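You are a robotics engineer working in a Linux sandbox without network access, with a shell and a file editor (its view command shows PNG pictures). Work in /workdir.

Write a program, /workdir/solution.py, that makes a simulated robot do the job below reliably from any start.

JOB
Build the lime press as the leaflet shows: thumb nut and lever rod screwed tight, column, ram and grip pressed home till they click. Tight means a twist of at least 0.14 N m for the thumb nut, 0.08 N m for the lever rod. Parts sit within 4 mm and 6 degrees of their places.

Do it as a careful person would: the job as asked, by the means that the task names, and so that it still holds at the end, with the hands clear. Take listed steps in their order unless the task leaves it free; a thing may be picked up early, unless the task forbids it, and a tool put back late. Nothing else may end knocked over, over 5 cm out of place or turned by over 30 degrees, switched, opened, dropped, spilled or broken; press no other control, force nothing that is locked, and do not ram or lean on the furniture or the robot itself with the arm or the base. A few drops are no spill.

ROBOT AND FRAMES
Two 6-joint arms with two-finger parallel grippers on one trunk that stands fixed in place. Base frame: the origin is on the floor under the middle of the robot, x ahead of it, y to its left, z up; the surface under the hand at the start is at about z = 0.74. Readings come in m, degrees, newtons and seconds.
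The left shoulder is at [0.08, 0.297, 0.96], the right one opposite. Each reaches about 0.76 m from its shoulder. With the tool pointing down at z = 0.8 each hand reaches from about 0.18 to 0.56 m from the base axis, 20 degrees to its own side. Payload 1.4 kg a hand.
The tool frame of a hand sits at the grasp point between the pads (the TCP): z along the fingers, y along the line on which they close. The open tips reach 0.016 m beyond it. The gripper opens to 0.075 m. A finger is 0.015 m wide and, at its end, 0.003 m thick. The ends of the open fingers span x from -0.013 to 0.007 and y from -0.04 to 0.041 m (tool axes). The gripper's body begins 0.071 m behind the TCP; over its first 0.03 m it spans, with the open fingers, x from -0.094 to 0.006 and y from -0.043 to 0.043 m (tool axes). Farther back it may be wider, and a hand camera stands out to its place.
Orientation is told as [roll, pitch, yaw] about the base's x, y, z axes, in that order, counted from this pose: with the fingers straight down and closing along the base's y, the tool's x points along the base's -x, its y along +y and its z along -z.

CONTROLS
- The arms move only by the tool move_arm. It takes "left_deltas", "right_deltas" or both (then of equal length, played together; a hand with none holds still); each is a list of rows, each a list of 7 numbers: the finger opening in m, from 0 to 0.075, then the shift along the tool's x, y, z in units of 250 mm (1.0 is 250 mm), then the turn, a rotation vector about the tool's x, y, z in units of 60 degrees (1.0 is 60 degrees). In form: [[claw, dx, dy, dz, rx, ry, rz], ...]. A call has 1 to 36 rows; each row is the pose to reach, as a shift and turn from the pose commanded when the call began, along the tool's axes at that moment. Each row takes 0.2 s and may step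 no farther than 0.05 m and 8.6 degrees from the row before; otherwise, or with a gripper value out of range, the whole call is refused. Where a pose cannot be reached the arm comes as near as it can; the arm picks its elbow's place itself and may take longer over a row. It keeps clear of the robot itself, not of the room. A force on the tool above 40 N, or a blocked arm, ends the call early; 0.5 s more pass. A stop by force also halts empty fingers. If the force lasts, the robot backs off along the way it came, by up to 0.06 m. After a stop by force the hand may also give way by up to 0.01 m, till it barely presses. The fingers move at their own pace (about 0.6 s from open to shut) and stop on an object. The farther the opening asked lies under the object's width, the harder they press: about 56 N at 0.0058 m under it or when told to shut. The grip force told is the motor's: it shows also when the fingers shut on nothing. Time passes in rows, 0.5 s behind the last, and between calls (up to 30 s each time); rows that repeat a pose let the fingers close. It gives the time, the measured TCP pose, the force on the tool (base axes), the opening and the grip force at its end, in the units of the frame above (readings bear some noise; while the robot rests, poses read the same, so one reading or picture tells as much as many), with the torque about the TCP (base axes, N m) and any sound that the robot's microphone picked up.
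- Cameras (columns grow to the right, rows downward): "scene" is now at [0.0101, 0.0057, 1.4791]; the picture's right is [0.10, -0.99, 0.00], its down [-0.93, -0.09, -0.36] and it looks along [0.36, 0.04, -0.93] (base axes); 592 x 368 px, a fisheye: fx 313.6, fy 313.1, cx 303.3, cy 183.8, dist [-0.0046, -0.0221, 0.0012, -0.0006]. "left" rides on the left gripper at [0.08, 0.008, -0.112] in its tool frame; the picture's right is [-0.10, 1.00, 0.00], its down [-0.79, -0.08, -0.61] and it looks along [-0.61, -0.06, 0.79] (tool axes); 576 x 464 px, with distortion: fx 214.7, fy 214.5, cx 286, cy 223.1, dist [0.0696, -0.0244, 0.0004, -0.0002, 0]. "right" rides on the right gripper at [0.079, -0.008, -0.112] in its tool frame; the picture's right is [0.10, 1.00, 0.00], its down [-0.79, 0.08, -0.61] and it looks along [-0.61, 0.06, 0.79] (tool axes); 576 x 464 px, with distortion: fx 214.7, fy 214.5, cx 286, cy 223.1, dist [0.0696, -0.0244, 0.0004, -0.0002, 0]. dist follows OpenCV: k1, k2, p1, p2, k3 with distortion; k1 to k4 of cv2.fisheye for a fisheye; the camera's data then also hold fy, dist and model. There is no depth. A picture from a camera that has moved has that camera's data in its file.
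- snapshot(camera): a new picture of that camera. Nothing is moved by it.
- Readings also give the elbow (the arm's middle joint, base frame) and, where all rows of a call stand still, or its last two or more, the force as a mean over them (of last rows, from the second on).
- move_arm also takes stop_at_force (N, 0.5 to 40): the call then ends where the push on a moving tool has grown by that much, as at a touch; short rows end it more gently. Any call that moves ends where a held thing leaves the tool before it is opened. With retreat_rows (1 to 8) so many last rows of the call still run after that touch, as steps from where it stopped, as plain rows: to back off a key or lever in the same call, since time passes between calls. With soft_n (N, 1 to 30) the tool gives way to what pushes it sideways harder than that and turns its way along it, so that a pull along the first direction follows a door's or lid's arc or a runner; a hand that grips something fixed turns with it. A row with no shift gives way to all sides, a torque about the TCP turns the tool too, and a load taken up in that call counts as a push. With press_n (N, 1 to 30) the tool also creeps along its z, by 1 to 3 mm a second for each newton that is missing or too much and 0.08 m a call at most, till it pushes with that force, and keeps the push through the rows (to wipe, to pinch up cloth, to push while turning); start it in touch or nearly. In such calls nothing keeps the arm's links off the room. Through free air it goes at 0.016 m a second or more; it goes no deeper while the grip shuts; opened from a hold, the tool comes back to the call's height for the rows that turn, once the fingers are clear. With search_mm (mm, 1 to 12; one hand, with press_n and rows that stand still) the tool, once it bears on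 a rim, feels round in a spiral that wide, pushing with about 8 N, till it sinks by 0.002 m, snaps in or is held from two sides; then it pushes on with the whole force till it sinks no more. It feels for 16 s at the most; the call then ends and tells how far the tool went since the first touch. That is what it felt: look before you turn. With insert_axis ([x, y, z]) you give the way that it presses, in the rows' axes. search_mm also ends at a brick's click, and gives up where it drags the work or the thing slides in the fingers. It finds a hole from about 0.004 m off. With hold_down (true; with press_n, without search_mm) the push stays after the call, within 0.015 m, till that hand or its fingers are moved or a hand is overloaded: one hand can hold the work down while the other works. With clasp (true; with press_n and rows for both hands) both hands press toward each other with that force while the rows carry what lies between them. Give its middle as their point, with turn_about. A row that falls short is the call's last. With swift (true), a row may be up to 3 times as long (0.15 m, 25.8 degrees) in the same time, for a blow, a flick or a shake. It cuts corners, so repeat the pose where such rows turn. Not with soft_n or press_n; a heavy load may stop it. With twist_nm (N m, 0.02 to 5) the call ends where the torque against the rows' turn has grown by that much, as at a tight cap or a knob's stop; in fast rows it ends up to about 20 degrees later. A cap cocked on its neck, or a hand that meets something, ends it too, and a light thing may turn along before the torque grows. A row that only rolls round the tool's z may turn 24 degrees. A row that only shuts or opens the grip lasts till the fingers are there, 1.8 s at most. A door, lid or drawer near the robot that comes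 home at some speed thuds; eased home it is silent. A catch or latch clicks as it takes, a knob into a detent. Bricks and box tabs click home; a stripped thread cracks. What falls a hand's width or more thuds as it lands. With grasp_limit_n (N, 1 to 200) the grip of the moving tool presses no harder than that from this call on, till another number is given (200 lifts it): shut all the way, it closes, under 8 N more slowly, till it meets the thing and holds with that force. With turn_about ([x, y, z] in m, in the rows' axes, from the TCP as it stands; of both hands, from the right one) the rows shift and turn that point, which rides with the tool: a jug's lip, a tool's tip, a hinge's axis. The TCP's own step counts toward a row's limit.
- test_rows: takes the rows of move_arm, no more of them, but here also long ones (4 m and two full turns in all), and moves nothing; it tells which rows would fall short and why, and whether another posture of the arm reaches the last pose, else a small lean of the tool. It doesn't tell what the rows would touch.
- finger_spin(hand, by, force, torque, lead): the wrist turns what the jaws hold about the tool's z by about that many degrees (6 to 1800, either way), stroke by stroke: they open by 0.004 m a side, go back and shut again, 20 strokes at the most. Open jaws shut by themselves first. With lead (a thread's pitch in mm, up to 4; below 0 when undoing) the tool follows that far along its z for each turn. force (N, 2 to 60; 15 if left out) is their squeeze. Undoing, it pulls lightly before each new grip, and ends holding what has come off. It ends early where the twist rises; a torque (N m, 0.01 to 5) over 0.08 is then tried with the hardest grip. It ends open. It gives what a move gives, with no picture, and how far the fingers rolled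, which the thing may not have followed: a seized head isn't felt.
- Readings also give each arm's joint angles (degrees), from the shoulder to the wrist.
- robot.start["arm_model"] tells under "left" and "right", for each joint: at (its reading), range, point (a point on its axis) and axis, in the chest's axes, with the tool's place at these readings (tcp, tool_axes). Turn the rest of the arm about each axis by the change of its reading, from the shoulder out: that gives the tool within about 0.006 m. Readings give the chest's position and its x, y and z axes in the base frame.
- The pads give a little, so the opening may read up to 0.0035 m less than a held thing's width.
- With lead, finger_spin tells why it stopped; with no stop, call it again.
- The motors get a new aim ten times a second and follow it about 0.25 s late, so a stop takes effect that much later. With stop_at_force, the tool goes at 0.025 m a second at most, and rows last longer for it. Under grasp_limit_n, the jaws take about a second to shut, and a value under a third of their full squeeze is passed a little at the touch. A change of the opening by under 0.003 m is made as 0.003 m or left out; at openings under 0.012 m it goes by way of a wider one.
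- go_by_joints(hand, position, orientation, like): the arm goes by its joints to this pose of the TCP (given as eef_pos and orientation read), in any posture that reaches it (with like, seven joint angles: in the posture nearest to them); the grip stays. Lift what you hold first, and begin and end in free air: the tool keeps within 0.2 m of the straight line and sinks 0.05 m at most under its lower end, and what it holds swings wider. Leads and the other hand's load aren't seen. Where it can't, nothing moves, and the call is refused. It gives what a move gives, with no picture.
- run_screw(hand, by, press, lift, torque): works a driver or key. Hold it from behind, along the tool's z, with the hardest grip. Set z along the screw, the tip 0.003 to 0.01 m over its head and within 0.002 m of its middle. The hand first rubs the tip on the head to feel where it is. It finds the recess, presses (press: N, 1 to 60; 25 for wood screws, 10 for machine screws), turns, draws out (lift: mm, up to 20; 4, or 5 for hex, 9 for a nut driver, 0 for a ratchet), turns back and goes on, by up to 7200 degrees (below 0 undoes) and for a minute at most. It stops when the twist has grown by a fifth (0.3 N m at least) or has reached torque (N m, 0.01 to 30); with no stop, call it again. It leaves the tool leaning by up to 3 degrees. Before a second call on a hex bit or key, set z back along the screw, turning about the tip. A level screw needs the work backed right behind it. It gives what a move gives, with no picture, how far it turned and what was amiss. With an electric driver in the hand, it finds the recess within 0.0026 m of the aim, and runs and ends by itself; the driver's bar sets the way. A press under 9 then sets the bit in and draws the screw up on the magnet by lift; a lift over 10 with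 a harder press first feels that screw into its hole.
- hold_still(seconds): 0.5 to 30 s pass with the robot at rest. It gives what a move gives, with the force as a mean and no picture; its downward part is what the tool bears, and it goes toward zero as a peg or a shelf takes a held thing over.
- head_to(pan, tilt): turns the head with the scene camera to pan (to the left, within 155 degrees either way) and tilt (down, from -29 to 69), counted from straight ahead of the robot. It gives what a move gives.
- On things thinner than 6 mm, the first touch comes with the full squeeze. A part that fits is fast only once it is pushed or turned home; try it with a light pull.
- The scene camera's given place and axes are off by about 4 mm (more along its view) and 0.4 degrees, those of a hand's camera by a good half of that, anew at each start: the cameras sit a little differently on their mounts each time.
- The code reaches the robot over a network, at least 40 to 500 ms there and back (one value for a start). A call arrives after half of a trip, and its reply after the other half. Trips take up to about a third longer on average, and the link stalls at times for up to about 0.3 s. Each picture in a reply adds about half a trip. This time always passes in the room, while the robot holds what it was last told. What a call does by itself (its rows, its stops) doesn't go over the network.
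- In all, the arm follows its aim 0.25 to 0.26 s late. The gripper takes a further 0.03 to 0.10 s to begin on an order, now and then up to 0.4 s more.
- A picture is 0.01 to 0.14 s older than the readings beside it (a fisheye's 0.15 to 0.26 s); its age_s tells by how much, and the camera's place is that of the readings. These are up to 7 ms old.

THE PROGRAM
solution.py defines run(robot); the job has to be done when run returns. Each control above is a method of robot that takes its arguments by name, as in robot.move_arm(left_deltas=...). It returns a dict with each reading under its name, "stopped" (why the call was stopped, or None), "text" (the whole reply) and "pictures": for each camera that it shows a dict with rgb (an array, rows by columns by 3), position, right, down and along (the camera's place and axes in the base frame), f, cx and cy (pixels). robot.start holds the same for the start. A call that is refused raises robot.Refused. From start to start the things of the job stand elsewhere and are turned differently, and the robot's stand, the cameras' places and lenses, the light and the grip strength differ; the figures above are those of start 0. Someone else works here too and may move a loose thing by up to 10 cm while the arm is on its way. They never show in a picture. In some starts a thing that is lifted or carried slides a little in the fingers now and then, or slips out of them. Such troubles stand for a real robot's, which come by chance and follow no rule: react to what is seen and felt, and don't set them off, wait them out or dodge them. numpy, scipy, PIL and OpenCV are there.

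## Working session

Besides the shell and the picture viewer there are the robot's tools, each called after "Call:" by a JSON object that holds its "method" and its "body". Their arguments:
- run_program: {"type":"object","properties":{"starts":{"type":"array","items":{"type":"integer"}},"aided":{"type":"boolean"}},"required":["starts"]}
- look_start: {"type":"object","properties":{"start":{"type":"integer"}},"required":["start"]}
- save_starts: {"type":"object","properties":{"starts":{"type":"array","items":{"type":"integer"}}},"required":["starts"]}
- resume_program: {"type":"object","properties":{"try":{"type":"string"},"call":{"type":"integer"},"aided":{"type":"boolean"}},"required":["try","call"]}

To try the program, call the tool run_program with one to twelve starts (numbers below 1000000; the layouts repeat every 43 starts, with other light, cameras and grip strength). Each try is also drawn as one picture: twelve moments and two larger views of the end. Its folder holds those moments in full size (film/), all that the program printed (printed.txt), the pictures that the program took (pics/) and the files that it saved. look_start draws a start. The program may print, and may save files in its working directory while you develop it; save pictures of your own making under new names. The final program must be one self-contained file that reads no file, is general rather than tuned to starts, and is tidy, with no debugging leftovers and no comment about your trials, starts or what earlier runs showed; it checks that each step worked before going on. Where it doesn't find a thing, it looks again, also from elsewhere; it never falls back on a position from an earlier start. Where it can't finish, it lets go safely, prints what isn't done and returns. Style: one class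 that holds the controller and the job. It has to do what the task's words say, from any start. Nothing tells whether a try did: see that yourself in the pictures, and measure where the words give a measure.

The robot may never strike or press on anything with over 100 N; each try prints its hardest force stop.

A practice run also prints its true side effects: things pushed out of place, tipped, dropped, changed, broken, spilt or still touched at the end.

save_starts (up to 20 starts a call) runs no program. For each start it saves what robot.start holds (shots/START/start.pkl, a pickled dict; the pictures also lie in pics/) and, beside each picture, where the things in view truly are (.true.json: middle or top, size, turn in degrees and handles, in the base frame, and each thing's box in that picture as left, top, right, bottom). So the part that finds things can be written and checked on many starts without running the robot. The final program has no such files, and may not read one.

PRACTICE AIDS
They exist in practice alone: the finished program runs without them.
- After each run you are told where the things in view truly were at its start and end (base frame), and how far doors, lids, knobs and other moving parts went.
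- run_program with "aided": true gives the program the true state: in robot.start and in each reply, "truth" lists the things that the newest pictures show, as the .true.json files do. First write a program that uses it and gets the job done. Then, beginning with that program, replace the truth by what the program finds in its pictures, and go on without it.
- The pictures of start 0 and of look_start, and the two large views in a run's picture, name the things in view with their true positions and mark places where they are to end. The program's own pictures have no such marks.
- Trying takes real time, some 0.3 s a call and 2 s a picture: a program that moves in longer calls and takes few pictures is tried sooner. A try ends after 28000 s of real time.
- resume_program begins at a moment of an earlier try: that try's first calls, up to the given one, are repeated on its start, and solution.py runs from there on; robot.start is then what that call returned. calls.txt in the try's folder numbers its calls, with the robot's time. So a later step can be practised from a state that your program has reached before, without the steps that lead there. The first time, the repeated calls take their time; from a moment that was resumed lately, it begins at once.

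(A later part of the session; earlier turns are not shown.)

```bash
cd /workdir && cat src/d_job.py
```

```text
# ------------------------------------------------------------------ the job

MATERIAL = {"base": "green", "holder": "brown", "ring arm": "green", "gear head": "green", "sleeve": "black",
            "grip": "black",
            **dict.fromkeys(("column", "cup", "funnel", "strainer", "dome", "nut", "ram", "rod"), "steel")}
# The share of its edges by which a thing is known where it is expected, and the score that ends a search.
RECOGNISED = {"steel": 0.27, "brown": 0.33, "green": 0.38, "black": 0.48}
SURE = {"steel": 0.75, "brown": 0.75, "green": 0.88, "black": 0.85}
# Odds for a part to lie upside down: some look alike both ways, and the nut then shows few of its edges.
UPTURNED = {"sleeve": -1, "strainer": -1, "nut": 0.25}
# The things on which a part of each material can be made out if it has fallen there.
BACKDROPS = {"steel": {"holder", "base"}, "green": {"holder"}, "black": {"base"}}
LOOSE = ("holder", "ring arm", "gear head", "sleeve", "grip", "cup", "strainer", "dome", "nut")


def part(mate, seat, clear, entry, symmetry, grasps, squeeze=40, weight=0.9, catch=0, thread=0, tight=0):
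    """mate: what it goes into or onto. seat: its place on the base. clear, entry: how far above that place it is
    free, and meets its mate. symmetry: the ways in which it fits (0: round). grasps: (x, y, z, least z of
    the fingers, width, depth on the pads). All in mm; squeeze and weight in N."""
    return Record(mate=mate, seat=pose(np.array(seat) * MM), clear=clear * MM, entry=entry * MM, symmetry=symmetry,
                  grasps=np.array(grasps) * MM, squeeze=squeeze, weight=weight, catch=catch * MM,
                  thread=thread * MM, tight=tight)


PARTS = {
    "column": part("base", (50, 0, 20), 28, 28, 4, [(0, 0, z, 0, 18, 2) for z in (150, 135, 120)], 40, 1.8, catch=5),
    "cup": part("base", (-25, 0, 20), 6.2, 6.2, 0, [(0, 0, 40, 0, 51, 4)], 25),
    "ring arm": part("column", (50, 0, 100), 118, 104, 1, [(0, 0, 23, 0, 32, 13), (-32, 0, 5, 2.5, 22, 12)], 60),
    "funnel": part("ring arm", (-25, 0, 81), 28, 11, 0, [(0, 0, 34, 31.5, 57, 9)], 25),
    "strainer": part("funnel", (-25, 0, 114.4), 6.3, 6.3, 0, [(0, 0, 11, 8, 57, 9)], 25),
    "dome": part("strainer", (-24.4, 0, 118.4), 22, 7.4, 0, [(0, 0, 34, 29.5, 19, 9), (0, 0, 10, 4, 46.5, 9)]),
    "sleeve": part("column", (50, 0, 134), 84, 70, 4, [(0, 0, 25, 0, 26, 7)]),
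    "gear head": part("column", (50, 0, 172), 46, 32, 1, [(0, 0, 20, 0, 31.4, 6), (-41, -10, 19, 11, 54, 7)], 60),
    "nut": part("column", (50, 0, 204.3), 14, 14, 0, [(0, 0, 8, 4, 26.5, 8)], thread=7.5, tight=0.14),
    "ram": part("gear head", (-25, 0, 146), 58, 58, 0, [(0, 0, 78, 70, 18, 7)], catch=5),
    "rod": part("gear head", (10, -26, 184.3), 18, 18, 0, [(0, 0, 46, 0, 16, 5)], thread=2.5, tight=0.08),
    "grip": part("rod", (10, -26, 240.3), 42, 42, 0, [(0, 0, 30, 0, 23.3, 9)], catch=8),
}
LIFT = 0.055
LEAD = 1.25 * MM / (2 * np.pi)
PITCHES = (-45, -38, -30, -22, -12, 0, 15, 25, 35, 45, 55, 65, 78, 90, 105, 120)
FROM_BELOW = tuple(range(135, 301, 15))
# Where a part cannot be taken squarely, the fingers may come to it tilted and turned by so much.
SKEWS = list(itertools.product((0, -12, 12, -24, 24), (0, -12, 12, -24, 24, -34, 34)))
POOR = -1.5
SOCKETS = {"column": 0.04, "funnel": 0.012, "ram": 0.026, "rod": 0.022}
IN_HOLDER = {"column": pose((-0.072, 0, 0.014)), "funnel": pose((-0.006, 0, 0.024)), "ram": pose((0.048, 0, 0.014)),
             "rod": pose((0.088, 0, 0.014))}
TRUNK = shape([box(120, 88, 760, 900, 40, y) for y in range(-352, 353, 176)] + [cone(60, 60, 890, 1560, -30)]
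              + [cone(55, 55, 890, 990, 80, y) for y in (-297, 297)])
OPEN = 0.075
FRICTION = np.array([0.3, 0.85, 0.85, 0.6, 0.45, 0.45]) * DEG
PLAY = np.array([0.14, 0, 0, 0, 0.05, 0.03]) * DEG
GIVE = np.array([0.15, 0.1, 0.1, 0.8, 0.6, 0.3]) * DEG
# An arm's calibration: twist of the shoulder, joint offsets, flex per torque of three joints, twist of the tool.
USUAL = np.r_[np.zeros(4), -0.8 * DEG, np.zeros(7), np.array([0.05, 0.04, 0.15]) * DEG, np.zeros(6)]
DOUBT = np.r_[np.array([11, 7, 5]) * MM, np.array([0.3, 0.5, 0.6, 0.6, 0.6, 0.9, 2.8, 2.5, 2.5]) * DEG,
              np.array([0.015, 0.02, 0.12]) * DEG, np.full(3, 1.2 * MM), np.full(3, 0.3 * DEG)]
JITTER = spread(0.5, 0.13)
IDLE_TWIST = 0.055
TOUCH = 4.0
NEIGHBOURS = shape([box(300, 200, 0, 90, 50, 680), box(150, 200, 0, 300, 300, 750)])
SLID = spread(np.array([3.5, 0.6, 3.5]), np.array([1, 6, 1]))
SEAT_PLAY = np.r_[np.full(3, 1.5 * MM), np.array([2, 2, 2.5]) * DEG]
IN_HAND = spread(np.array([1.2, 0.6, 1.2]), np.array([0.5, 1.2, 0.5]))


class Trouble(Exception):
    """A step did not work out."""


class PressBuilder:
    def __init__(self, robot):
        self.robot = robot
        self.reply = robot.start
        self.random = np.random.default_rng(0)
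        self.arms = {side: self.make_arm(side) for side in HANDS}
        self.things = {}
        self.lost = set()
        self.handled = set()
        self.bench = None
        self.clutter = []
        self.racked = dict(IN_HOLDER)
        self.built = {}
        self.mishaps = []
        self.unscrewed = {name: spec.thread for name, spec in PARTS.items()}
        self.snapped = False

    # -------------------------------------------------------------- knowing where the arms are

    def make_arm(self, side):
        start = self.robot.start
        joints = np.array(start["arm_model"][side]["point"]) + start["chest position"]
        arm = Record(side=side, shoulder=pose((*joints[0, :2], joints[1, 2])), calibration=USUAL.copy(),
                     cov=np.diag(DOUBT ** 2), sightings=[], friction=FRICTION.copy(), bias=np.zeros(6),
                     heading=np.zeros(6), opening=OPEN, held=None, fingers=np.eye(4), trim=np.eye(4),
                     watching=False, anchored=False)
        arm.q = arm.aim = self.read_joints(arm)
        arm.mount = inv(self.read_tool(side)) @ make_view(start["pictures"][side]).pose
        return arm

    def read_tool(self, side):
        turn = Rotation.from_euler("xyz", self.reply[side + "_orientation"], degrees=True)
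        return pose(self.reply[side + "_eef_pos"], turn.as_matrix() @ np.diag([-1.0, 1.0, -1.0]))

    def read_joints(self, arm):
        return posture(inv(arm.shoulder) @ self.read_tool(arm.side))

    def width(self, arm):
        return self.reply[arm.side + "_gripper_width"]

    def links(self, arm, q, calibration):
        bent = q + calibration[6:12] + weight_torque(q) * np.r_[0, calibration[12:15], 0, 0]
        return arm.shoulder @ twist(calibration[:6]) @ chain(bent)

    def tool(self, arm, q=None, calibration=None):
        """Where the tool truly is at these joint angles."""
        c = arm.calibration if calibration is None else calibration
        return self.links(arm, arm.q if q is None else q, c)[..., 6, :, :] @ twist(c[15:]) @ arm.trim

    def solve(self, arm, tools):
        """The joint angles at which the tool truly has these poses."""
        c = arm.calibration
        q = posture(inv(arm.shoulder @ twist(c[:6])) @ tools @ inv(twist(c[15:]) @ arm.trim)) - c[6:12]
        return q - weight_torque(q) * np.r_[0, c[12:15], 0, 0]

    def camera(self, arm):
        """The hand camera's true pose in the tool frame."""
        return inv(arm.fingers) @ arm.mount

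    def sensitivity(self, arm, q, frame):
        """Twists of the tool, in frame, for each number of the calibration."""
        back = np.linalg.inv(self.tool(arm, q)) @ frame
        change = np.array([inv(frame) @ self.tool(arm, q, arm.calibration + 1e-6 * unit) @ back
                           for unit in np.eye(len(USUAL))])
        return np.moveaxis(change[..., [0, 1, 2, 2, 0, 1], [3, 3, 3, 1, 2, 0]], 0, -1) / 1e-6

    def doubt(self, arm, frame, touching=False):
        """Covariance of the tool's pose as a twist of frame; a touch bends the arm unseen by the motors."""
        slope = self.sensitivity(arm, arm.q, frame)
        cov = slope @ arm.cov @ slope.T + carried(JITTER, inv(frame) @ self.tool(arm))
        if touching:
            give = adjoint(inv(frame) @ pose(self.tool(arm)[:3, 3])) @ jacobian(arm.q) * GIVE
            cov = cov + give @ give.T
        return cov

    def recalibrate(self, arm):
        """Fits the arm's calibration to all the tool poses that its camera has measured."""
        for _ in range(4):
            info, pull = np.diag(DOUBT ** -2), (USUAL - arm.calibration) / DOUBT ** 2
            for q, tool, weight in arm.sightings:
                error = -untwist(inv(tool) @ self.tool(arm, q))
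                slope = self.sensitivity(arm, q, tool)
                weight = weight / (1 + error @ weight @ error / 30) if len(arm.sightings) > 4 else weight
                info, pull = info + slope.T @ weight @ slope, pull + slope.T @ weight @ error
            arm.cov = np.linalg.inv(info)
            arm.calibration = arm.calibration + arm.cov @ pull

    # -------------------------------------------------------------- moving

    def other(self, arm):
        return self.arms["right" if arm.side == "left" else "left"]

    def take_reply(self, reply):
        self.reply = reply
        self.snapped |= "snap" in reply["text"]
        for arm in self.arms.values():
            read = self.read_joints(arm)
            arm.q = np.clip(arm.q, read - PLAY, read + PLAY)

    def anchor(self, arm):
        """Commands the pose that the arm has, so that the rows start from a known one."""
        side, arm.aim, arm.heading, arm.anchored = arm.side, self.read_joints(arm), np.zeros(6), False
        with contextlib.suppress(self.robot.Refused):
            self.take_reply(self.robot.go_by_joints(hand=side, position=self.reply[side + "_eef_pos"],
                                                    orientation=self.reply[side + "_orientation"],
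                                                    like=self.reply[side + "_joint angles"]))
            arm.anchored = True

    def send(self, arm, aims, **options):
        """Commands these joint angles in turn."""
        steps, last = [], arm.aim
        for aim in aims:
            change = untwist(inv(chain(last)[6]) @ chain(aim)[6])
            count = 1 + int(max(norm(change[:3]) / 0.04, norm(change[3:]) / (7 * DEG)))
            steps += list(np.linspace(last, aim, count + 1)[1:])
            last = aim
        for first in range(0, len(steps), 36):
            batch = np.array(steps[first:first + 36])
            rows = [[float(arm.opening), *(untwist(T) / np.repeat([0.25, 60 * DEG], 3)).tolist()]
                    for T in inv(chain(arm.aim)[6]) @ chain(batch)[:, 6]]
            self.take_reply(self.robot.move_arm(**{arm.side + "_deltas": rows}, **options))
            arm.aim = batch[-1]
            text = self.reply["text"]
            why = self.reply["stopped"] or "leant" in text and "it touched something"
            if why or "out of reach" in text:
                self.anchor(arm)
                if why or any(float(short) > 0.006 for short in re.findall(r"short by ([\d.]+) m", text)):
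                    raise Trouble(f"the {arm.side} arm fell short: {why or 'a pose was out of reach'}")

    def push(self, arm, force, q, point=(0, 0, 0)):
        """What to add to the joints' aims for a downward force through a point of the held part."""
        lever = chain(q)[6, :3, :3] @ apply(arm.held.pose, point)
        return jacobian(q).T @ np.r_[-force * UP, np.cross(lever, -force * UP)] / STIFFNESS

    def holding(self, arm, q):
        """The aim that would keep the arm and its load in this posture if the joints had no friction."""
        if not arm.held or arm.opening:
            return q + arm.bias
        return q + arm.bias - self.push(arm, PARTS[arm.held.name].weight, q, SHAPES[arm.held.name].middle)

    def strain(self, arm):
        """The force with which the tool bears on something, from how far the joints trail their aims."""
        lag, slack, root = arm.aim - self.holding(arm, arm.q), arm.friction + PLAY, np.sqrt(STIFFNESS)
        return norm(np.linalg.pinv((jacobian(arm.q)[:3] / root).T) @ ((lag - np.clip(lag, -slack, slack)) * root))

    def drive(self, arm, path, push=0, learn=False, **options):
        """Follows a path of joint angles, leading each joint by its friction; push is added to the aims."""
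        aims, last = [], arm.q
        for q in path:
            moving = np.abs(q - last) > 0.04 * DEG
            arm.heading = np.where(moving, np.sign(q - last), arm.heading)
            last = np.where(moving, q, last)
            aims.append(self.holding(arm, q) + arm.heading * (arm.friction + PLAY))
        aims, before = list(np.array(aims) + push), arm.q
        if len(path) > 3:
            arm.q = path[-1] - 3 * PLAY * arm.heading
        self.send(arm, aims + aims[-1:], **options)
        if learn and self.strain(arm) < TOUCH:
            moved = np.abs(arm.q - (path[-4] if len(path) > 3 else before)) > 0.3 * DEG
            short = np.clip(path[-1] - arm.q, -DEG, DEG) * moved
            arm.bias += 0.4 * short
            arm.friction = np.clip(arm.friction + 0.15 * short * arm.heading, 0.3 * FRICTION, 2.5 * FRICTION)

    def straight(self, arm, start, goal, step=0.01):
        """Joint angles along a straight move of the tool."""
        shift, turn = goal[:3, 3] - start[:3, 3], untwist(inv(start) @ goal)[3:]
        count = 1 + int(max(norm(shift) / step, norm(turn) / (step * 5)))
        path = self.solve(arm, np.array([shifted(start, shift * k) @ twist(np.r_[0, 0, 0, turn * k])
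                                         for k in np.arange(1, count + 1) / count]))
        if leeway(path).min() < -1 * DEG:
            raise Trouble(f"the {arm.side} arm cannot reach that far")
        return path

    def slide(self, arm, goal, step=0.01, **options):
        self.drive(arm, self.straight(arm, self.tool(arm), goal, step), **options)

    def settle(self, arm, goal, point=None, within=0.5 * MM):
        """Trims the tool's pose till a point that rides with it is on the arc that the shoulder dips along."""
        point = goal[:3, 3] if point is None else point
        rider, lead = inv(goal) @ pose(point), 0.7 * arm.friction + PLAY
        for _ in range(9):
            if self.strain(arm) > TOUCH:
                return
            error = -untwist(pose(-point) @ self.tool(arm) @ rider)
            slope = adjoint(pose(self.tool(arm)[:3, 3] - point)) @ jacobian(arm.q)
            weights = np.diag(1 / np.array([within, within, 1.6 * MM, 0.7 * DEG, 0.7 * DEG, 0.8 * DEG]))
            weights[:2, 2] = -slope[:2, 1] / slope[2, 1] / within
            error, slope = weights @ error, weights @ slope
            if max(norm(error[:2]), np.abs(error[2:]).max()) < 1:
                break
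            reluctance = np.diag([12.0, 6, 12, 1, 1, 2]) / DEG ** 2
            change = np.linalg.solve(slope.T @ slope + reluctance, slope.T @ error)
            wanted = np.abs(change) > np.array([0.12, 0.12, 0.12, 0.03, 0.03, 0.15]) * DEG
            change[wanted] = np.linalg.solve((slope.T @ slope + reluctance)[np.ix_(wanted, wanted)],
                                             (slope.T @ error)[wanted])
            heading = np.where(wanted, np.sign(change), arm.heading)
            aim = arm.aim + wanted * change + (heading - arm.heading) * lead
            arm.heading, lead = heading, np.where(heading * arm.heading < 0, 0.7 * lead, lead)
            self.send(arm, [aim])
        extra = arm.aim - self.holding(arm, arm.q) - arm.heading * (arm.friction + PLAY)
        arm.bias += np.clip(0.5 * extra, -DEG / 3, DEG / 3)

    def dipped(self, q, depth):
        """The posture in which the shoulder alone has lowered the tool by depth."""
        return q - np.eye(6)[1] * depth / jacobian(q)[2, 1]

    def set_fingers(self, arm, opening, **options):
        """Opens the fingers, or shuts them till they press."""
        arm.opening = opening
        for _ in range(3):
            self.send(arm, [arm.aim] * 2, **options)
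            if abs(self.width(arm) - opening) < 3 * MM or not opening and self.reply[arm.side + "_gripper_force"] > 15:
                break

    # -------------------------------------------------------------- keeping clear

    def bodies(self, names=None):
        return [(SHAPES[name], T) for name, T in self.things.items() if names is None or name in names]

    def balls(self, arm, q, opening, load=None, calibration=None):
        """Centres (by posture) and radii of balls that cover the arm, its hand and a (shape, pose) load."""
        hand = hand_balls(round(opening, 3))
        if load:
            hand = np.vstack([hand, np.c_[apply(load[1], load[0].skin), np.zeros(len(load[0].skin))]])
        calibration = arm.calibration if calibration is None else calibration
        tools = self.tool(arm, q, calibration)
        links = np.einsum("nkij,kj->nki", self.links(arm, q, calibration)[:, LINK_BALLS[:, 0].astype(int), :3],
                          np.c_[LINK_BALLS[:, 1:4] * MM, np.ones(len(LINK_BALLS))])
        centres = hand[:, :3] @ tools[:, :3, :3].transpose(0, 2, 1) + tools[:, None, :3, 3]
        return np.concatenate([centres, links], 1), np.r_[hand[:, 3], LINK_BALLS[:, 4] * MM]

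    def load(self, arm):
        return arm.held and (SHAPES[arm.held.name], arm.held.pose)

    def clearance(self, arm, q, opening=None, load=None, without=(), table=True, alone=False):
        """Least distance, up to 5 cm, from everything else in each of these postures.

        The robot guards its trunk by its motors' angles, for open fingers and with a margin; that counts too.
        """
        centres, radii = self.balls(arm, q, OPEN, calibration=0 * USUAL)
        gaps = [least_gap(centres, radii + 5 * MM, [(TRUNK, np.eye(4))])]
        centres, radii = self.balls(arm, q, self.width(arm) if opening is None else opening, load)
        trunk = TRUNK, arm.shoulder @ twist(arm.calibration[:6]) @ inv(arm.shoulder)
        gaps.append(least_gap(centres, radii, [*self.bodies(set(self.things) - set(without)), *self.clutter, trunk]))
        if table:
            gaps.append((centres[..., 2] - TABLE - radii).min(1))
        if not alone:
            partner = self.other(arm)
            others, sizes = self.balls(partner, partner.q[None], self.width(partner), self.load(partner))
            for big in (sizes > 0.03, sizes <= 0.03):
                apart = cKDTree(others[0][big]).query(centres, distance_upper_bound=0.16)[0]
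                gaps.append((apart - sizes[big].max() - radii - 0.01).min(1))
        return np.min(gaps, 0)

    def joint_line(self, start, goal):
        """Postures from start to goal, close enough for one row each."""
        tools = chain(np.linspace(start, goal, 9))[:, 6]
        length = max(norm(np.diff(tools[:, :3, 3], axis=0)).sum() / 0.028, np.abs(goal - start).max() / (5 * DEG))
        return np.linspace(start, goal, 2 + int(length))[1:]

    def route(self, arm, goal):
        """A clear path of joint angles to the goal: the direct one, or the shortest detour found."""
        start, load = arm.q, self.load(arm)
        ends = np.array([start, goal])
        tight, tips = 0.8 * self.clearance(arm, ends, load=load) - 2 * MM, chain(ends)[:, 6, :3, 3]

        def slack(postures, margin):
            """Clearance beyond the margin, which is less near a tight start or goal."""
            away = norm(chain(postures)[:, 6, None, :3, 3] - tips)
            return self.clearance(arm, postures, load=load) - np.minimum(margin, (tight + 0.2 * away).min(1))

        def through(stops, margin):
            path = np.vstack([self.joint_line(a, b) for a, b in zip((start, *stops), (*stops, goal))])
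            clear = leeway(path).min() > min(0, leeway(start)) - DEG and all(
                slack(path[k::4], margin).min() > 0 for k in range(min(4, len(path))))
            return path if clear else None

        path = through((), 0.032)
        for margin, scatter in itertools.product((0.032, 0.018), (0.03, 0.05, 0.08, 0.12, 0.16, 0.22)):
            if path is not None:
                break
            share = np.tile([[0.0], [1.0]], (100, 1)) + self.random.normal(0, 0.3, (200, 1))
            tools = self.tool(arm, start + np.clip(share, 0, 1) * (goal - start))
            tools[:, :3, 3] += scatter * (self.random.normal(0, 0.7, (200, 3)) + (-0.2, 0, 0.7))
            tools = np.array([T @ twist(np.r_[0, 0, 0, self.random.normal(0, 2 * scatter, 3)]) for T in tools])
            stops = self.solve(arm, tools)
            good = leeway(stops) > 0
            good[good] = slack(stops[good], margin) > 0.004
            detours = [(stop,) for stop in stops[good]]
            detours += list(zip(stops[0::2][good[0::2]], stops[1::2][good[1::2]]))
            detours.sort(key=lambda way: norm(np.diff([start, *way, goal], axis=0) * [2, 2, 2, 1, 1, 0.5]).sum())
            path = next((found for way in detours[:60] if (found := through(way, margin)) is not None), None)
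        if path is None:
            raise Trouble(f"no clear way for the {arm.side} arm")
        gaps = self.clearance(arm, np.vstack([start, path]), load=load)
        rows = np.ceil(0.044 / np.maximum(np.minimum(gaps[1:], gaps[:-1]), 0.015)).astype(int)
        return np.vstack([np.linspace(a, b, count + 1)[1:] for a, b, count in zip([start, *path], path, rows)])

    def travel(self, arm, goal):
        """Goes round all obstacles to a tool pose."""
        arm.trim, arm.watching = np.eye(4), False
        q = self.solve(arm, goal)
        if leeway(q) < -DEG:
            raise Trouble(f"the {arm.side} arm cannot reach that far")
        path = self.route(arm, q)
        last = path[-2] if len(path) > 1 else arm.q
        self.drive(arm, np.vstack([path[:-1], last + (q - last) * np.array([[0.55], [0.85], [1]])]), learn=True)
        if not arm.anchored:
            self.anchor(arm)

    def park(self, arm):
        """Draws the arm back to its own side, out of the way and of the head camera's view."""
        side = 1 if arm.side == "left" else -1
        goal = tool_pose((0.2, side * 0.56, 1.04), side * 55 * DEG, 35 * DEG)
        if norm(self.tool(arm)[:3, 3] - goal[:3, 3]) > 0.03:
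            self.travel(arm, goal)

    # -------------------------------------------------------------- looking

    def look(self, arm):
        """A picture from a hand's camera, with the camera's true pose and the hands blocked out."""
        view = make_view(self.robot.snapshot(camera=arm.side)["pictures"][arm.side])
        read = posture(inv(arm.shoulder) @ view.pose @ inv(arm.mount))
        arm.q = np.clip(arm.q, read - PLAY, read + PLAY)
        view.arm, view.pose = arm, self.tool(arm) @ self.camera(arm)
        for each in self.arms.values():
            block_out_hand(view, self.tool(each), self.width(each))
        return view

    def find_fingers(self, arm, picture):
        """Measures how the fingers sit before the hand's camera."""
        view = make_view(picture)
        view.pose = arm.mount
        seen = fit(view, [(finger_outline(self.width(arm)), np.eye(4))], np.eye(4),
                   spread(np.array([2, 2, 3.2]), 0.2))
        if seen.share > 0.5:
            arm.fingers = twist(seen.step)
        return seen.share > 0.5

    def places(self):
        """Where everything is, held things too."""
        return {**self.things, **{arm.held.name: self.tool(arm) @ arm.held.pose
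                                  for arm in self.arms.values() if arm.held}}

    def fit_things(self, view, names, frame, cov, places=None):
        places = places or self.places()
        return fit(view, [(SHAPES[name], places[name]) for name in names], frame, cov,
                   [(SHAPES[name], T) for name, T in places.items() if name not in names and name in SHAPES])

    def measure(self, views, frame, doubts, touching=None):
        """Corrects the poses of parts, and of the hands that look, against the rest of the press.

        doubts holds a covariance for each part, as a twist of frame. The result holds the corrected places,
        the doubts that are left, the fits of each part in all views, and which parts were recognised.
        """
        cameras = [view.arm for view in views]
        keys = [arm.side for arm in cameras] + list(doubts)
        riders = {**dict.fromkeys(self.racked, "holder"), **{arm.held.name: arm.side for arm in cameras if arm.held}}
        moves = {key: np.kron([other in (key, riders.get(key)) for other in keys], np.eye(6)) for key in keys}
        cov = block_diag(*(self.doubt(arm, frame, arm is touching) for arm in cameras), *doubts.values())
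        places = {**self.places(), **{arm.side: self.tool(arm) for arm in cameras}}
        fits, found = {name: [] for name in ("base", *doubts)}, set()
        for view, name in itertools.product(views, fits):
            mix = moves.get(name, 0) - moves[view.arm.side]
            view.pose = places[view.arm.side] @ self.camera(view.arm)
            error = (2.5 if riders.get(name) == view.arm.side else 0.9) * MM
            prior = mix @ cov @ mix.T + range_doubt(view, SHAPES[name], places[name], frame, error)
            names = [each for each in self.group(name) if each == name or each not in doubts]
            seen = self.fit_things(view, names, frame, prior, places)
            fits[name].append(seen)
            if seen.share > 0.27 and seen.count >= 25:
                found.add(name)
                gain = cov @ mix.T @ np.linalg.inv(prior)
                cov = cov - gain @ (prior - np.linalg.inv(seen.info + np.linalg.inv(prior))) @ gain.T
                places.update({key: nudged(places[key], frame, moves[key] @ gain @ seen.step) for key in keys})
        left = {key: cov[6 * k:6 * k + 6, 6 * k:6 * k + 6] for k, key in enumerate(keys)}
        return Record(places={key: places[key] for key in keys}, doubts=left, fits=fits, found=found)

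    def believe(self, places):
        """Takes over the measured poses of hands and parts."""
        for side, arm in self.arms.items():
            if side in places:
                arm.trim = twist(untwist(arm.trim @ inv(self.tool(arm)) @ places[side]))
            if arm.held and arm.held.name in places:
                arm.held.pose = inv(self.tool(arm)) @ places[arm.held.name]
        for name, T in places.items():
            if name in self.things:
                self.note(name, self.within_play(name, T) if name in self.built else T)

    def within_play(self, name, T):
        """The nearest pose that a part can have in its seat."""
        seat = self.things["base"] @ PARTS[name].seat
        return seat @ twist(np.clip(untwist(inv(seat) @ T), -SEAT_PLAY, SEAT_PLAY))

    def viewpoints(self, arm, point, distances, pitches, rolls=(0,)):
        """Reachable postures in which the hand's camera has a free view of a point."""
        tools = []
        for azimuth, pitch, roll, far in itertools.product(range(-120, 121, 15), pitches, rolls, distances):
            turn = tool_pose((0, 0, 0), azimuth * DEG, pitch * DEG) @ upright(0, 0, 0, roll * DEG)
            tools.append(shifted(turn, point - apply(turn, arm.mount[:3, 3] + far * np.array([-0.26, 0, 0.966]))))
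        q = self.solve(arm, np.array(tools))
        q = q[leeway(q) > 6 * DEG]
        return q[self.clearance(arm, q, OPEN) > 0.035] if len(q) else q

    def calibrate(self, arm):
        """Looks at the base from where the arm's errors are least known; gives the pictures."""
        base, taken = self.things["base"], []
        choices = self.viewpoints(arm, apply(base, (0, 0, 0.02)), (0.24, 0.33), (0, 15, 30, 45), (-60, 0, 60))
        while len(arm.sightings) < 7:
            if not len(choices) or len(taken) > 14:
                raise Trouble(f"the {arm.side} hand's camera does not find the base")
            slopes = self.sensitivity(arm, choices, base) / np.sqrt(np.diag(JITTER))[:, None]
            unknown = np.einsum("nij,jk,nik->n", slopes, arm.cov, slopes)
            best = np.argmax(unknown) if arm.sightings else np.argmin(norm(choices - choices.mean(0)))
            q, choices = choices[best], np.delete(choices, best, 0)
            try:
                self.travel(arm, self.tool(arm, q))
            except Trouble:
                continue
            view, cov = self.look(arm), self.doubt(arm, base)
            taken.append((view, arm.q))
            seen = self.fit_things(view, ["base"], base, cov)
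            if seen.share > 0.35 and seen.count > 150:
                held_back = np.linalg.solve(seen.info + 0.02 * np.linalg.inv(cov), np.linalg.solve(cov, seen.step))
                tool = base @ inv(twist(seen.step + held_back)) @ inv(base) @ self.tool(arm)
                noise = carried(np.linalg.inv(seen.info), inv(tool) @ base) + JITTER
                arm.sightings.append((arm.q, tool, np.linalg.inv(noise)))
                self.recalibrate(arm)
        for view, q in taken:
            view.pose = self.tool(arm, q) @ self.camera(arm)
        return [view for view, _ in taken]
```

```bash
cd /workdir && sed -n 1,330p src/e_job.py
```

```text
    # -------------------------------------------------------------- choosing how to hold a part

    def holds(self, name):
        """The ways to hold a part, each with the tool's pose in the part's frame; a lying part takes shallow ones."""
        spec, found, lying = PARTS[name], [], tilt_of(self.things[name]) > 0.3
        grasps = [(*each[:5], depth * MM) for each in spec.grasps for depth in (9, 12.5)] if lying else spec.grasps
        for (k, (x, y, z, floor, width, depth)), pitch, azimuth in itertools.product(
                enumerate(grasps), PITCHES + FROM_BELOW * int(lying), range(0, 360, 90 if spec.symmetry else 15)):
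            tool = tool_pose((x, y, z), azimuth * DEG, pitch * DEG) @ pose((MM, 0, -depth))
            tool[2, 3] += max(0, floor - apply(tool, finger_slices(0)[0, 0])[:, 2].min())
            if fits_in_hand(SHAPES[name], tool, width + 0.002):
                found.append(Record(tool=tool, square=tool, width=width, opening=min(OPEN, width + 0.02),
                                    kind=(k, pitch, azimuth if spec.symmetry == 1 else 0), cost=0.05 * k + 4 * abs(x)))
        return found

    def askew(self, name, holds, skews):
        """The holds with the tool tilted and turned; the part lines up with the fingers as they shut."""
        up, found = self.things[name][2, :3], []
        holds = [hold for hold in holds if abs(up @ hold.tool[:3, 1]) < 0.45 and up @ hold.tool[:3, 2] < 0.3]
        for hold, (tilt, turn) in itertools.product(holds, skews):
            pivot, size = apply(hold.tool, (0, 0, 8 * MM)), np.hypot(1.5 * tilt, turn)
            skew = rotation(turn * DEG * up) @ rotation(tilt * DEG * np.cross(up, hold.tool[:3, 1]))
            grasp = Record(**vars(hold))
            grasp.tool, grasp.cost = pose(pivot, skew) @ pose(-pivot) @ hold.tool, hold.cost + size / 20
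            grasp.opening = min(OPEN, hold.opening + 0.4 * MM * size)
            if fits_in_hand(SHAPES[name], grasp.tool, grasp.opening - 0.008):
                found.append(grasp)
        return found

    def rate(self, arm, name, holds, place, lift):
        """How well each hold can reach a part at this place from above; minus infinity if it cannot."""
        tools = np.repeat(place @ np.reshape([hold.tool for hold in holds], (-1, 1, 4, 4)), 4, 1)
        tools[..., 2, 3] += lift * np.array([0, 0.3, 0.6, 1])
        sensible = (np.abs(tools[:, 0, 2, 1]) < 0.45) & (tools[:, 0, 2, 2] < 0.3)
        room, scores = np.full((2, len(holds)), -np.inf)
        room[sensible] = leeway(self.solve(arm, tools[sensible])).min(1)
        for opening in {hold.opening for hold in holds}:
            good = (room > 3 * DEG) & np.array([hold.opening == opening for hold in holds])
            if good.any():
                q = self.solve(arm, tools[good])
                gap = self.clearance(arm, q.reshape(-1, 6), opening, without=[name], table=False, alone=True)
                gap = gap.reshape(-1, 4).min(1)
                centres, radii = self.balls(arm, q[:, 0], OPEN)
                over = centres[..., 2] - TABLE - np.where(radii > 7.5 * MM, 8 * MM, MM) - radii
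                cramped = np.maximum(3 * MM - gap, -2 * over.min(1)) / MM
                worth = np.minimum(room[good] / (25 * DEG), 1) + np.minimum(gap / 0.02, 1)
                scores[good] = np.select([cramped < 0, cramped < 6], [worth, worth - 3 - 0.5 * cramped], -np.inf)
        lean = np.arctan2(-tools[:, 0, 2, 0], -tools[:, 0, 2, 2]) / DEG
        for side, tool in self.mishaps:
            alike = np.einsum("nij,ij->n", tools[:, 0, :3, :3], tool[:3, :3]) > 1 + 2 * np.cos(25 * DEG)
            scores -= 0.5 * (side == arm.side) * alike * (norm(tools[:, 0, :3, 3] - tool[:3, 3]) < 0.1)
        return scores - np.abs(lean - 25) / 90 - 2 * np.abs(tools[:, 0, 2, 1]) - [hold.cost for hold in holds]

    def seat(self, name):
        """Where a part belongs, given where its mate has come to sit."""
        spec = PARTS[name]
        if spec.mate not in self.built:
            return self.things["base"] @ spec.seat
        return self.things[spec.mate] @ inv(PARTS[spec.mate].seat) @ spec.seat

    def dropped_in(self, name):
        """Where a part comes to rest if it is let go in its mate."""
        return self.seat(name) @ pose((PARTS[name].catch * (not self.snapped) + max(0, self.unscrewed[name])) * UP)

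    def ratings(self, name, holds, place, lift=LIFT):
        return [self.rate(arm, name, holds, place, lift) for arm in self.arms.values()]

    def pair(self, grasps, takes, holds, gives):
        """The best arm for a move and its holds at both ends, from their ratings."""
        best = Record(score=-np.inf, stop=None)
        for arm, first, second in zip(self.arms.values(), takes, gives):
            best_of_kind = {holds[k].kind: k for k in np.argsort(second)}
            for take in np.flatnonzero(np.isfinite(first)):
                give = best_of_kind[grasps[take].kind]
                score = first[take] + second[give] + min(first[take], second[give])
                if score > best.score:
                    best = Record(score=score, stop=None, arm=arm, take=grasps[take], give=holds[give])
        return best

    def free_spots(self, name):
        """Places on the table with room around them, the best first."""
        base = self.things["base"]
        spots = bench_grid(self.bench, 0.03)[2:-2, 2:-2].reshape(-1, 3) + 0.005 * UP
        spots = spots[(spots[:, 0] > 0.27) & (spots[:, 0] < 0.52)]
        bodies = self.bodies(set(self.things) - {name}) + self.clutter
        room = np.min([distance(form.solids, apply(inv(T), spots)) for form, T in bodies], 0)
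        worth = np.minimum(room, 0.14) - 0.15 * norm(spots[:, :2] - (0.36, np.clip(base[1, 3], -0.05, 0.05)))
        chosen = []
        for k in np.argsort(-worth):
            if room[k] > norm(SHAPES[name].size[:2]) / 2 + 0.015 and all(norm(spots[k] - s) > 0.08 for s in chosen):
                chosen.append(spots[k])
        return chosen[:8]

    def lift(self, name):
        """How far a part has to rise to be well clear of what it stands in."""
        return 0.045 + SOCKETS[name] if name in self.racked else LIFT

    def foreseen(self, name, holds, place, lift=LIFT):
        """The ratings of holds as they will be at a part's turn, with the parts before it built in."""
        things = self.things
        before = itertools.takewhile(lambda other: other != name, PARTS)
        self.things = {**things, **{other: self.seat(other) for other in before if other not in self.built}}
        ratings = self.ratings(name, holds, place, lift)
        self.things = things
        return ratings

    def stops(self, name):
        """Poses on the table in which to let go of a part, with those that it tips into: as it is, or more upright."""
        form, symmetry, source = SHAPES[name], PARTS[name].symmetry, self.things[name]
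        downs = [(-source[2, :3], -source[2, :3])]
        for rest in resting_poses(form, symmetry)[name in (*IN_HOLDER, "grip"):]:
            if 0.3 < tilt_of(source) - tilt_of(rest) < 3:
                downs += [(down, -rest[2, :3]) for down in slants(form, -rest[2, :3], -source[2, :3])]
        turns = range(0, 360 if tilt_of(source) > 0.3 else 360 // symmetry if symmetry else 1, 30)
        places = [upright(*spot[:2], 0, turn * DEG) for spot in self.free_spots(name) for turn in turns]
        return [Record(pose=T @ laid(form, down), rest=T @ laid(form, rest), cost=1.5 + 4 * norm(down - rest))
                for T in places for down, rest in downs]

    def onward(self, name, holds, gives):
        """The ratings of holds at the seat, raised for those that reach a stop from where it can be reached."""
        ratings = [gives]
        for stop in self.stops(name):
            score = self.pair(holds, self.foreseen(name, holds, stop.rest), holds, gives).score - stop.cost
            if np.isfinite(score):
                ratings.append(np.minimum(self.ratings(name, holds, stop.pose), score / 2) - 1.2)
        return np.max(ratings, 0)

    def way(self, name, grasps, takes, holds, gives, best):
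        """The best move, or a better one that leads to a stop on the table."""
        kinds = {grasps[k].kind for k in np.nonzero(np.isfinite(takes))[1]}
        usable = [hold for hold in holds if hold.kind in kinds]
        for stop in self.stops(name) if best.score < 2.6 and usable and name not in self.racked else ():
            first = self.pair(grasps, takes, usable, self.ratings(name, usable, stop.pose))
            if first.score + 1 - stop.cost > best.score:
                then = self.pair(holds, self.foreseen(name, holds, stop.rest), holds, gives)
                first.score, first.stop = min(first.score + 1, then.score) - stop.cost, stop
                best = max(best, first, key=lambda way: way.score)
        return best

    def plan(self, name, early=False):
        """How to move a part next: to its seat, or else to a place on the table from where that can be done.

        early plans for a part whose turn has not come, and gives None if it can stay where it is till then.
        """
        holds, source = self.holds(name), self.things[name]
        gives = self.foreseen(name, holds, self.seat(name), PARTS[name].clear + 0.025)
        if name == "column":  # It can slide far in the fingers, so height to spare is worth having.
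            gives = np.maximum(np.array(gives) - 0.6, self.ratings(name, holds, self.seat(name), 0.105))
        for skews in (SKEWS[:1], SKEWS):
            grasps = self.askew(name, holds, skews)
            takes = self.foreseen(name, grasps, source, self.lift(name))
            direct = self.pair(grasps, takes, holds, gives)
            if early and np.max(takes, initial=0) > 1:
                return None
            if early:
                best = self.way(name, grasps, self.ratings(name, grasps, source), holds, gives, direct)
                return best if best.stop and best.score > POOR else None
            best = self.way(name, grasps, takes, holds, gives, direct)
            if best.score > POOR or name in self.racked:
                return best
        return self.way(name, grasps, takes, holds, self.onward(name, holds, gives), best)

    # -------------------------------------------------------------- taking a part

    def grasp(self, arm, name, hold):
        """Comes down on a part from above and shuts the fingers on it."""
        goal = self.things[name] @ hold.tool
        self.handled.add(name)
        self.slide(arm, shifted(goal, (LIFT - 0.01) * UP))
        self.slide(arm, shifted(goal, MM * UP), learn=True)
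        self.settle(arm, goal, within=0.8 * MM)
        if self.strain(arm) > TOUCH and norm((self.tool(arm) - goal)[:3, 3]) > 3.5 * MM:
            raise self.lose(name, f"the fingers do not get round the {name}")
        self.set_fingers(arm, 0.0, grasp_limit_n=PARTS[name].squeeze)
        if abs(self.width(arm) - hold.width + MM) > 4.5 * MM:
            if self.width(arm) < 3 * MM and name not in self.racked:
                del self.things[name]
            raise self.lose(name, f"the fingers missed the {name}")
        source = self.things.pop(name)
        taken = twist(untwist(inv(self.tool(arm)) @ goal) * [1, 0, 1, 0, 1, 0]) @ inv(hold.square)
        arm.held = Record(name=name, pose=taken, taken=taken, cov=IN_HAND, width=self.width(arm), source=source,
                          posture=arm.q, lift=self.lift(name), racked=self.racked.pop(name, None), troubles=0)
        deep = PARTS[name].entry - 4 * MM
        arm.held.entered = self.is_over_seat(arm) and self.height(arm) < deep > 8 * MM

    def take(self, name, plan):
        """Picks a part up as planned; does not if a close look shows it elsewhere, or if it slides in the fingers."""
        arm, expected = plan.arm, self.things[name] @ plan.take.tool
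        self.park(self.other(arm))
        arm.opening = plan.take.opening
        self.travel(arm, shifted(expected, LIFT * UP))
        self.sight_part(arm, name)
        change = untwist(inv(expected) @ self.things[name] @ plan.take.tool)
        if norm(change[:3]) > 12 * MM or norm(change[3:]) > 7 * DEG:
            return False
        self.grasp(arm, name, plan.take)
        held = arm.held
        if held.entered:
            return True
        held.pose = held.taken = held.taken @ plan.take.square @ inv(plan.give.tool)
        self.raise_load(arm, held.source[2, 3] + held.lift)
        if held.racked is None and norm((held.pose - held.taken)[:3, 3]) > 0.012:
            self.put_back(arm)
            return False
        return True

    def raise_load(self, arm, level):
        """Lifts the held part straight up till a look shows it at this level."""
        for _ in range(3):
            rise = level - (self.tool(arm) @ arm.held.pose)[2, 3]
            if rise < 0.01:
                break
            self.slide(arm, shifted(self.tool(arm), rise * UP), learn=True)
            seen = self.check_hold(arm, [self.look(arm)], {})
            if seen.slid:
                arm.held.pose, arm.held.cov = seen.pose, 0.3 * SLID
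        arm.held.width = self.width(arm)

    def check_hold(self, arm, views, doubts, touching=False):
        """Measures the held part as it was and as if it had slid in the fingers; gives the likeliest result."""
        held, tool = arm.held, self.tool(arm)
        name, before, trust = held.name, held.pose, 0.1 / len(views)
        sinking = tool[:3, :3].T @ -UP * (1, 0, 1)
        guesses = [(before, held.cov + 0.15 * IN_HAND, trust), (held.taken, IN_HAND, 0.6 * trust)]
        guesses += [(shifted(before, depth * sinking), SLID, 0) for depth in np.arange(0, 0.05, 0.008)
                    if is_pinched(SHAPES[name], shifted(before, (depth - 4 * MM) * sinking), self.width(arm))]
        results = []
        for held.pose, cov, bonus in guesses:
            seen = self.measure(views, tool, {name: cov, **doubts}, arm if touching else None)
            seen.pose, seen.slid = inv(seen.places[arm.side]) @ seen.places[name], not bonus
            results.append(seen)
            seen.worth = np.mean([(this.share + this.across) / 2 * min(1, 1.3 * this.count / max(first.count, 1))
                                  for this, first in zip(seen.fits[name], results[0].fits[name])])
            off = (seen.places[name] - self.seat(name))[:3, 3]
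            sunk = norm(off[:2]) < 0.015 and off[2] < -3 * MM
            possible = seen.worth > 0.35 and not sunk and is_pinched(SHAPES[name], seen.pose, self.width(arm))
            seen.rank = seen.worth + bonus if bonus or possible else 0
        held.pose = before
        return max(results, key=lambda seen: seen.rank)

    def back_off(self, arm, far):
        """Moves the hand up, or else back along its fingers, as steeply as the arm reaches."""
        tool = self.tool(arm)
        ways = np.linspace(UP, -tool[:3, 2], 4)
        goals = np.array([shifted(tool, far * way / norm(way)) for way in ways])
        self.slide(arm, goals[np.argmax(np.minimum(leeway(self.solve(arm, goals)), 0))])

    def release(self, arm, place, lift=LIFT):
        """Lets go of the held part, which is at this place, and rises."""
        held, arm.held = arm.held, None
        self.things[held.name] = place
        self.set_fingers(arm, min(OPEN, held.width + 0.018))
        self.back_off(arm, lift)

    def put_down(self, arm, goal, place, lift=LIFT):
        """Lowers the tool toward a pose till the held part stands at its place, and lets go."""
        self.travel(arm, shifted(goal, lift * UP))
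        self.slide(arm, shifted(goal, (lift - 0.02) * UP), learn=True)
        self.settle(arm, shifted(goal, (lift - 0.02) * UP), within=MM)
        for height in np.arange(lift - 0.025, -0.008, -0.005):
            self.slide(arm, shifted(goal, height * UP), 0.003)
            if self.strain(arm) > 0.75 * TOUCH:
                break
        self.press(arm, 0)
        self.release(arm, place)

    def put_back(self, arm):
        """Sets the held part down where it was taken."""
        held, arm.trim = arm.held, np.eye(4)
        self.park(self.other(arm))
        slip = np.eye(4) if held.racked is None else held.taken @ inv(held.pose)
        self.put_down(arm, self.tool(arm, held.posture) @ slip, held.source, held.lift)
        if held.racked is not None:
            self.racked[held.name] = held.racked

    def fetch(self, name, early=False):
        """Takes a part in a hold that also reaches its seat, setting it down and taking it anew if need be."""
        for arm in self.arms.values():
            if arm.held:
                self.put_back(arm)
        for _ in range(6):
            if self.carrier(name) in self.lost:
                self.search(self.carrier(name))
            plan = self.plan(name, early)
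            if plan is None:
                return None
            if not np.isfinite(plan.score):
                raise self.lose(name, f"neither hand can bring the {name} to its place")
            leaning = not self.is_on_table(name, self.things[name])
            if self.take(name, plan):
                if plan.stop is None:
                    return plan.arm
                self.put_down(plan.arm, plan.stop.pose @ inv(plan.arm.held.pose), plan.stop.rest)
                if leaning or not np.allclose(plan.stop.pose, plan.stop.rest):
                    self.lost.add(name)
        raise Trouble(f"the {name} cannot be brought into a good hold")

    # -------------------------------------------------------------- fitting a part

    def watch(self, watcher, point):
        """Brings the free hand's camera to a new place from where it sees a point across the other's view."""
        arm = self.other(watcher)
        choices = self.viewpoints(watcher, point, (0.2, 0.25, 0.31, 0.38), (35, 50, 65))
        if not len(choices):
            return
        eyes = (self.tool(watcher, choices) @ watcher.mount)[:, :3, 3] - point
        own = (self.tool(arm) @ arm.mount)[:3, 3] - point
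        worth = np.abs(eyes[:, 0] * own[1] - eyes[:, 1] * own[0]) / norm(eyes) ** 1.5 / norm(own[:2])
        stack = point + np.linspace(0, 0.03, 4)[:, None] * UP
        for k, eye in enumerate(eyes + point):
            covered = [hidden(form.solids, apply(inv(T), stack), apply(inv(T), eye), 4 * MM)
                       for form, T in self.bodies() if distance(form.solids, apply(inv(T), point)) > 0.012]
            worth[k] *= (1 - 0.7 * np.any(covered, 0).mean()) * min(1, norm(choices[k] - watcher.q) / (20 * DEG))
        watcher.opening = OPEN
        for k in np.argsort(-worth)[:3]:
            try:
                self.travel(watcher, self.tool(watcher, choices[k]))
                watcher.watching = True
                return
            except Trouble:
                continue

    def pictures(self, arm):
        """Pictures from this hand, and from the other if it watches."""
        return [self.look(camera) for camera in [arm] + [self.other(arm)] * self.other(arm).watching]

    def sight_load(self, arm, touching=False):
        """Measures the held part and its mate; tells whether the pictures bear the result out."""
        held, mate, doubts = arm.held, PARTS[arm.held.name].mate, {}
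```

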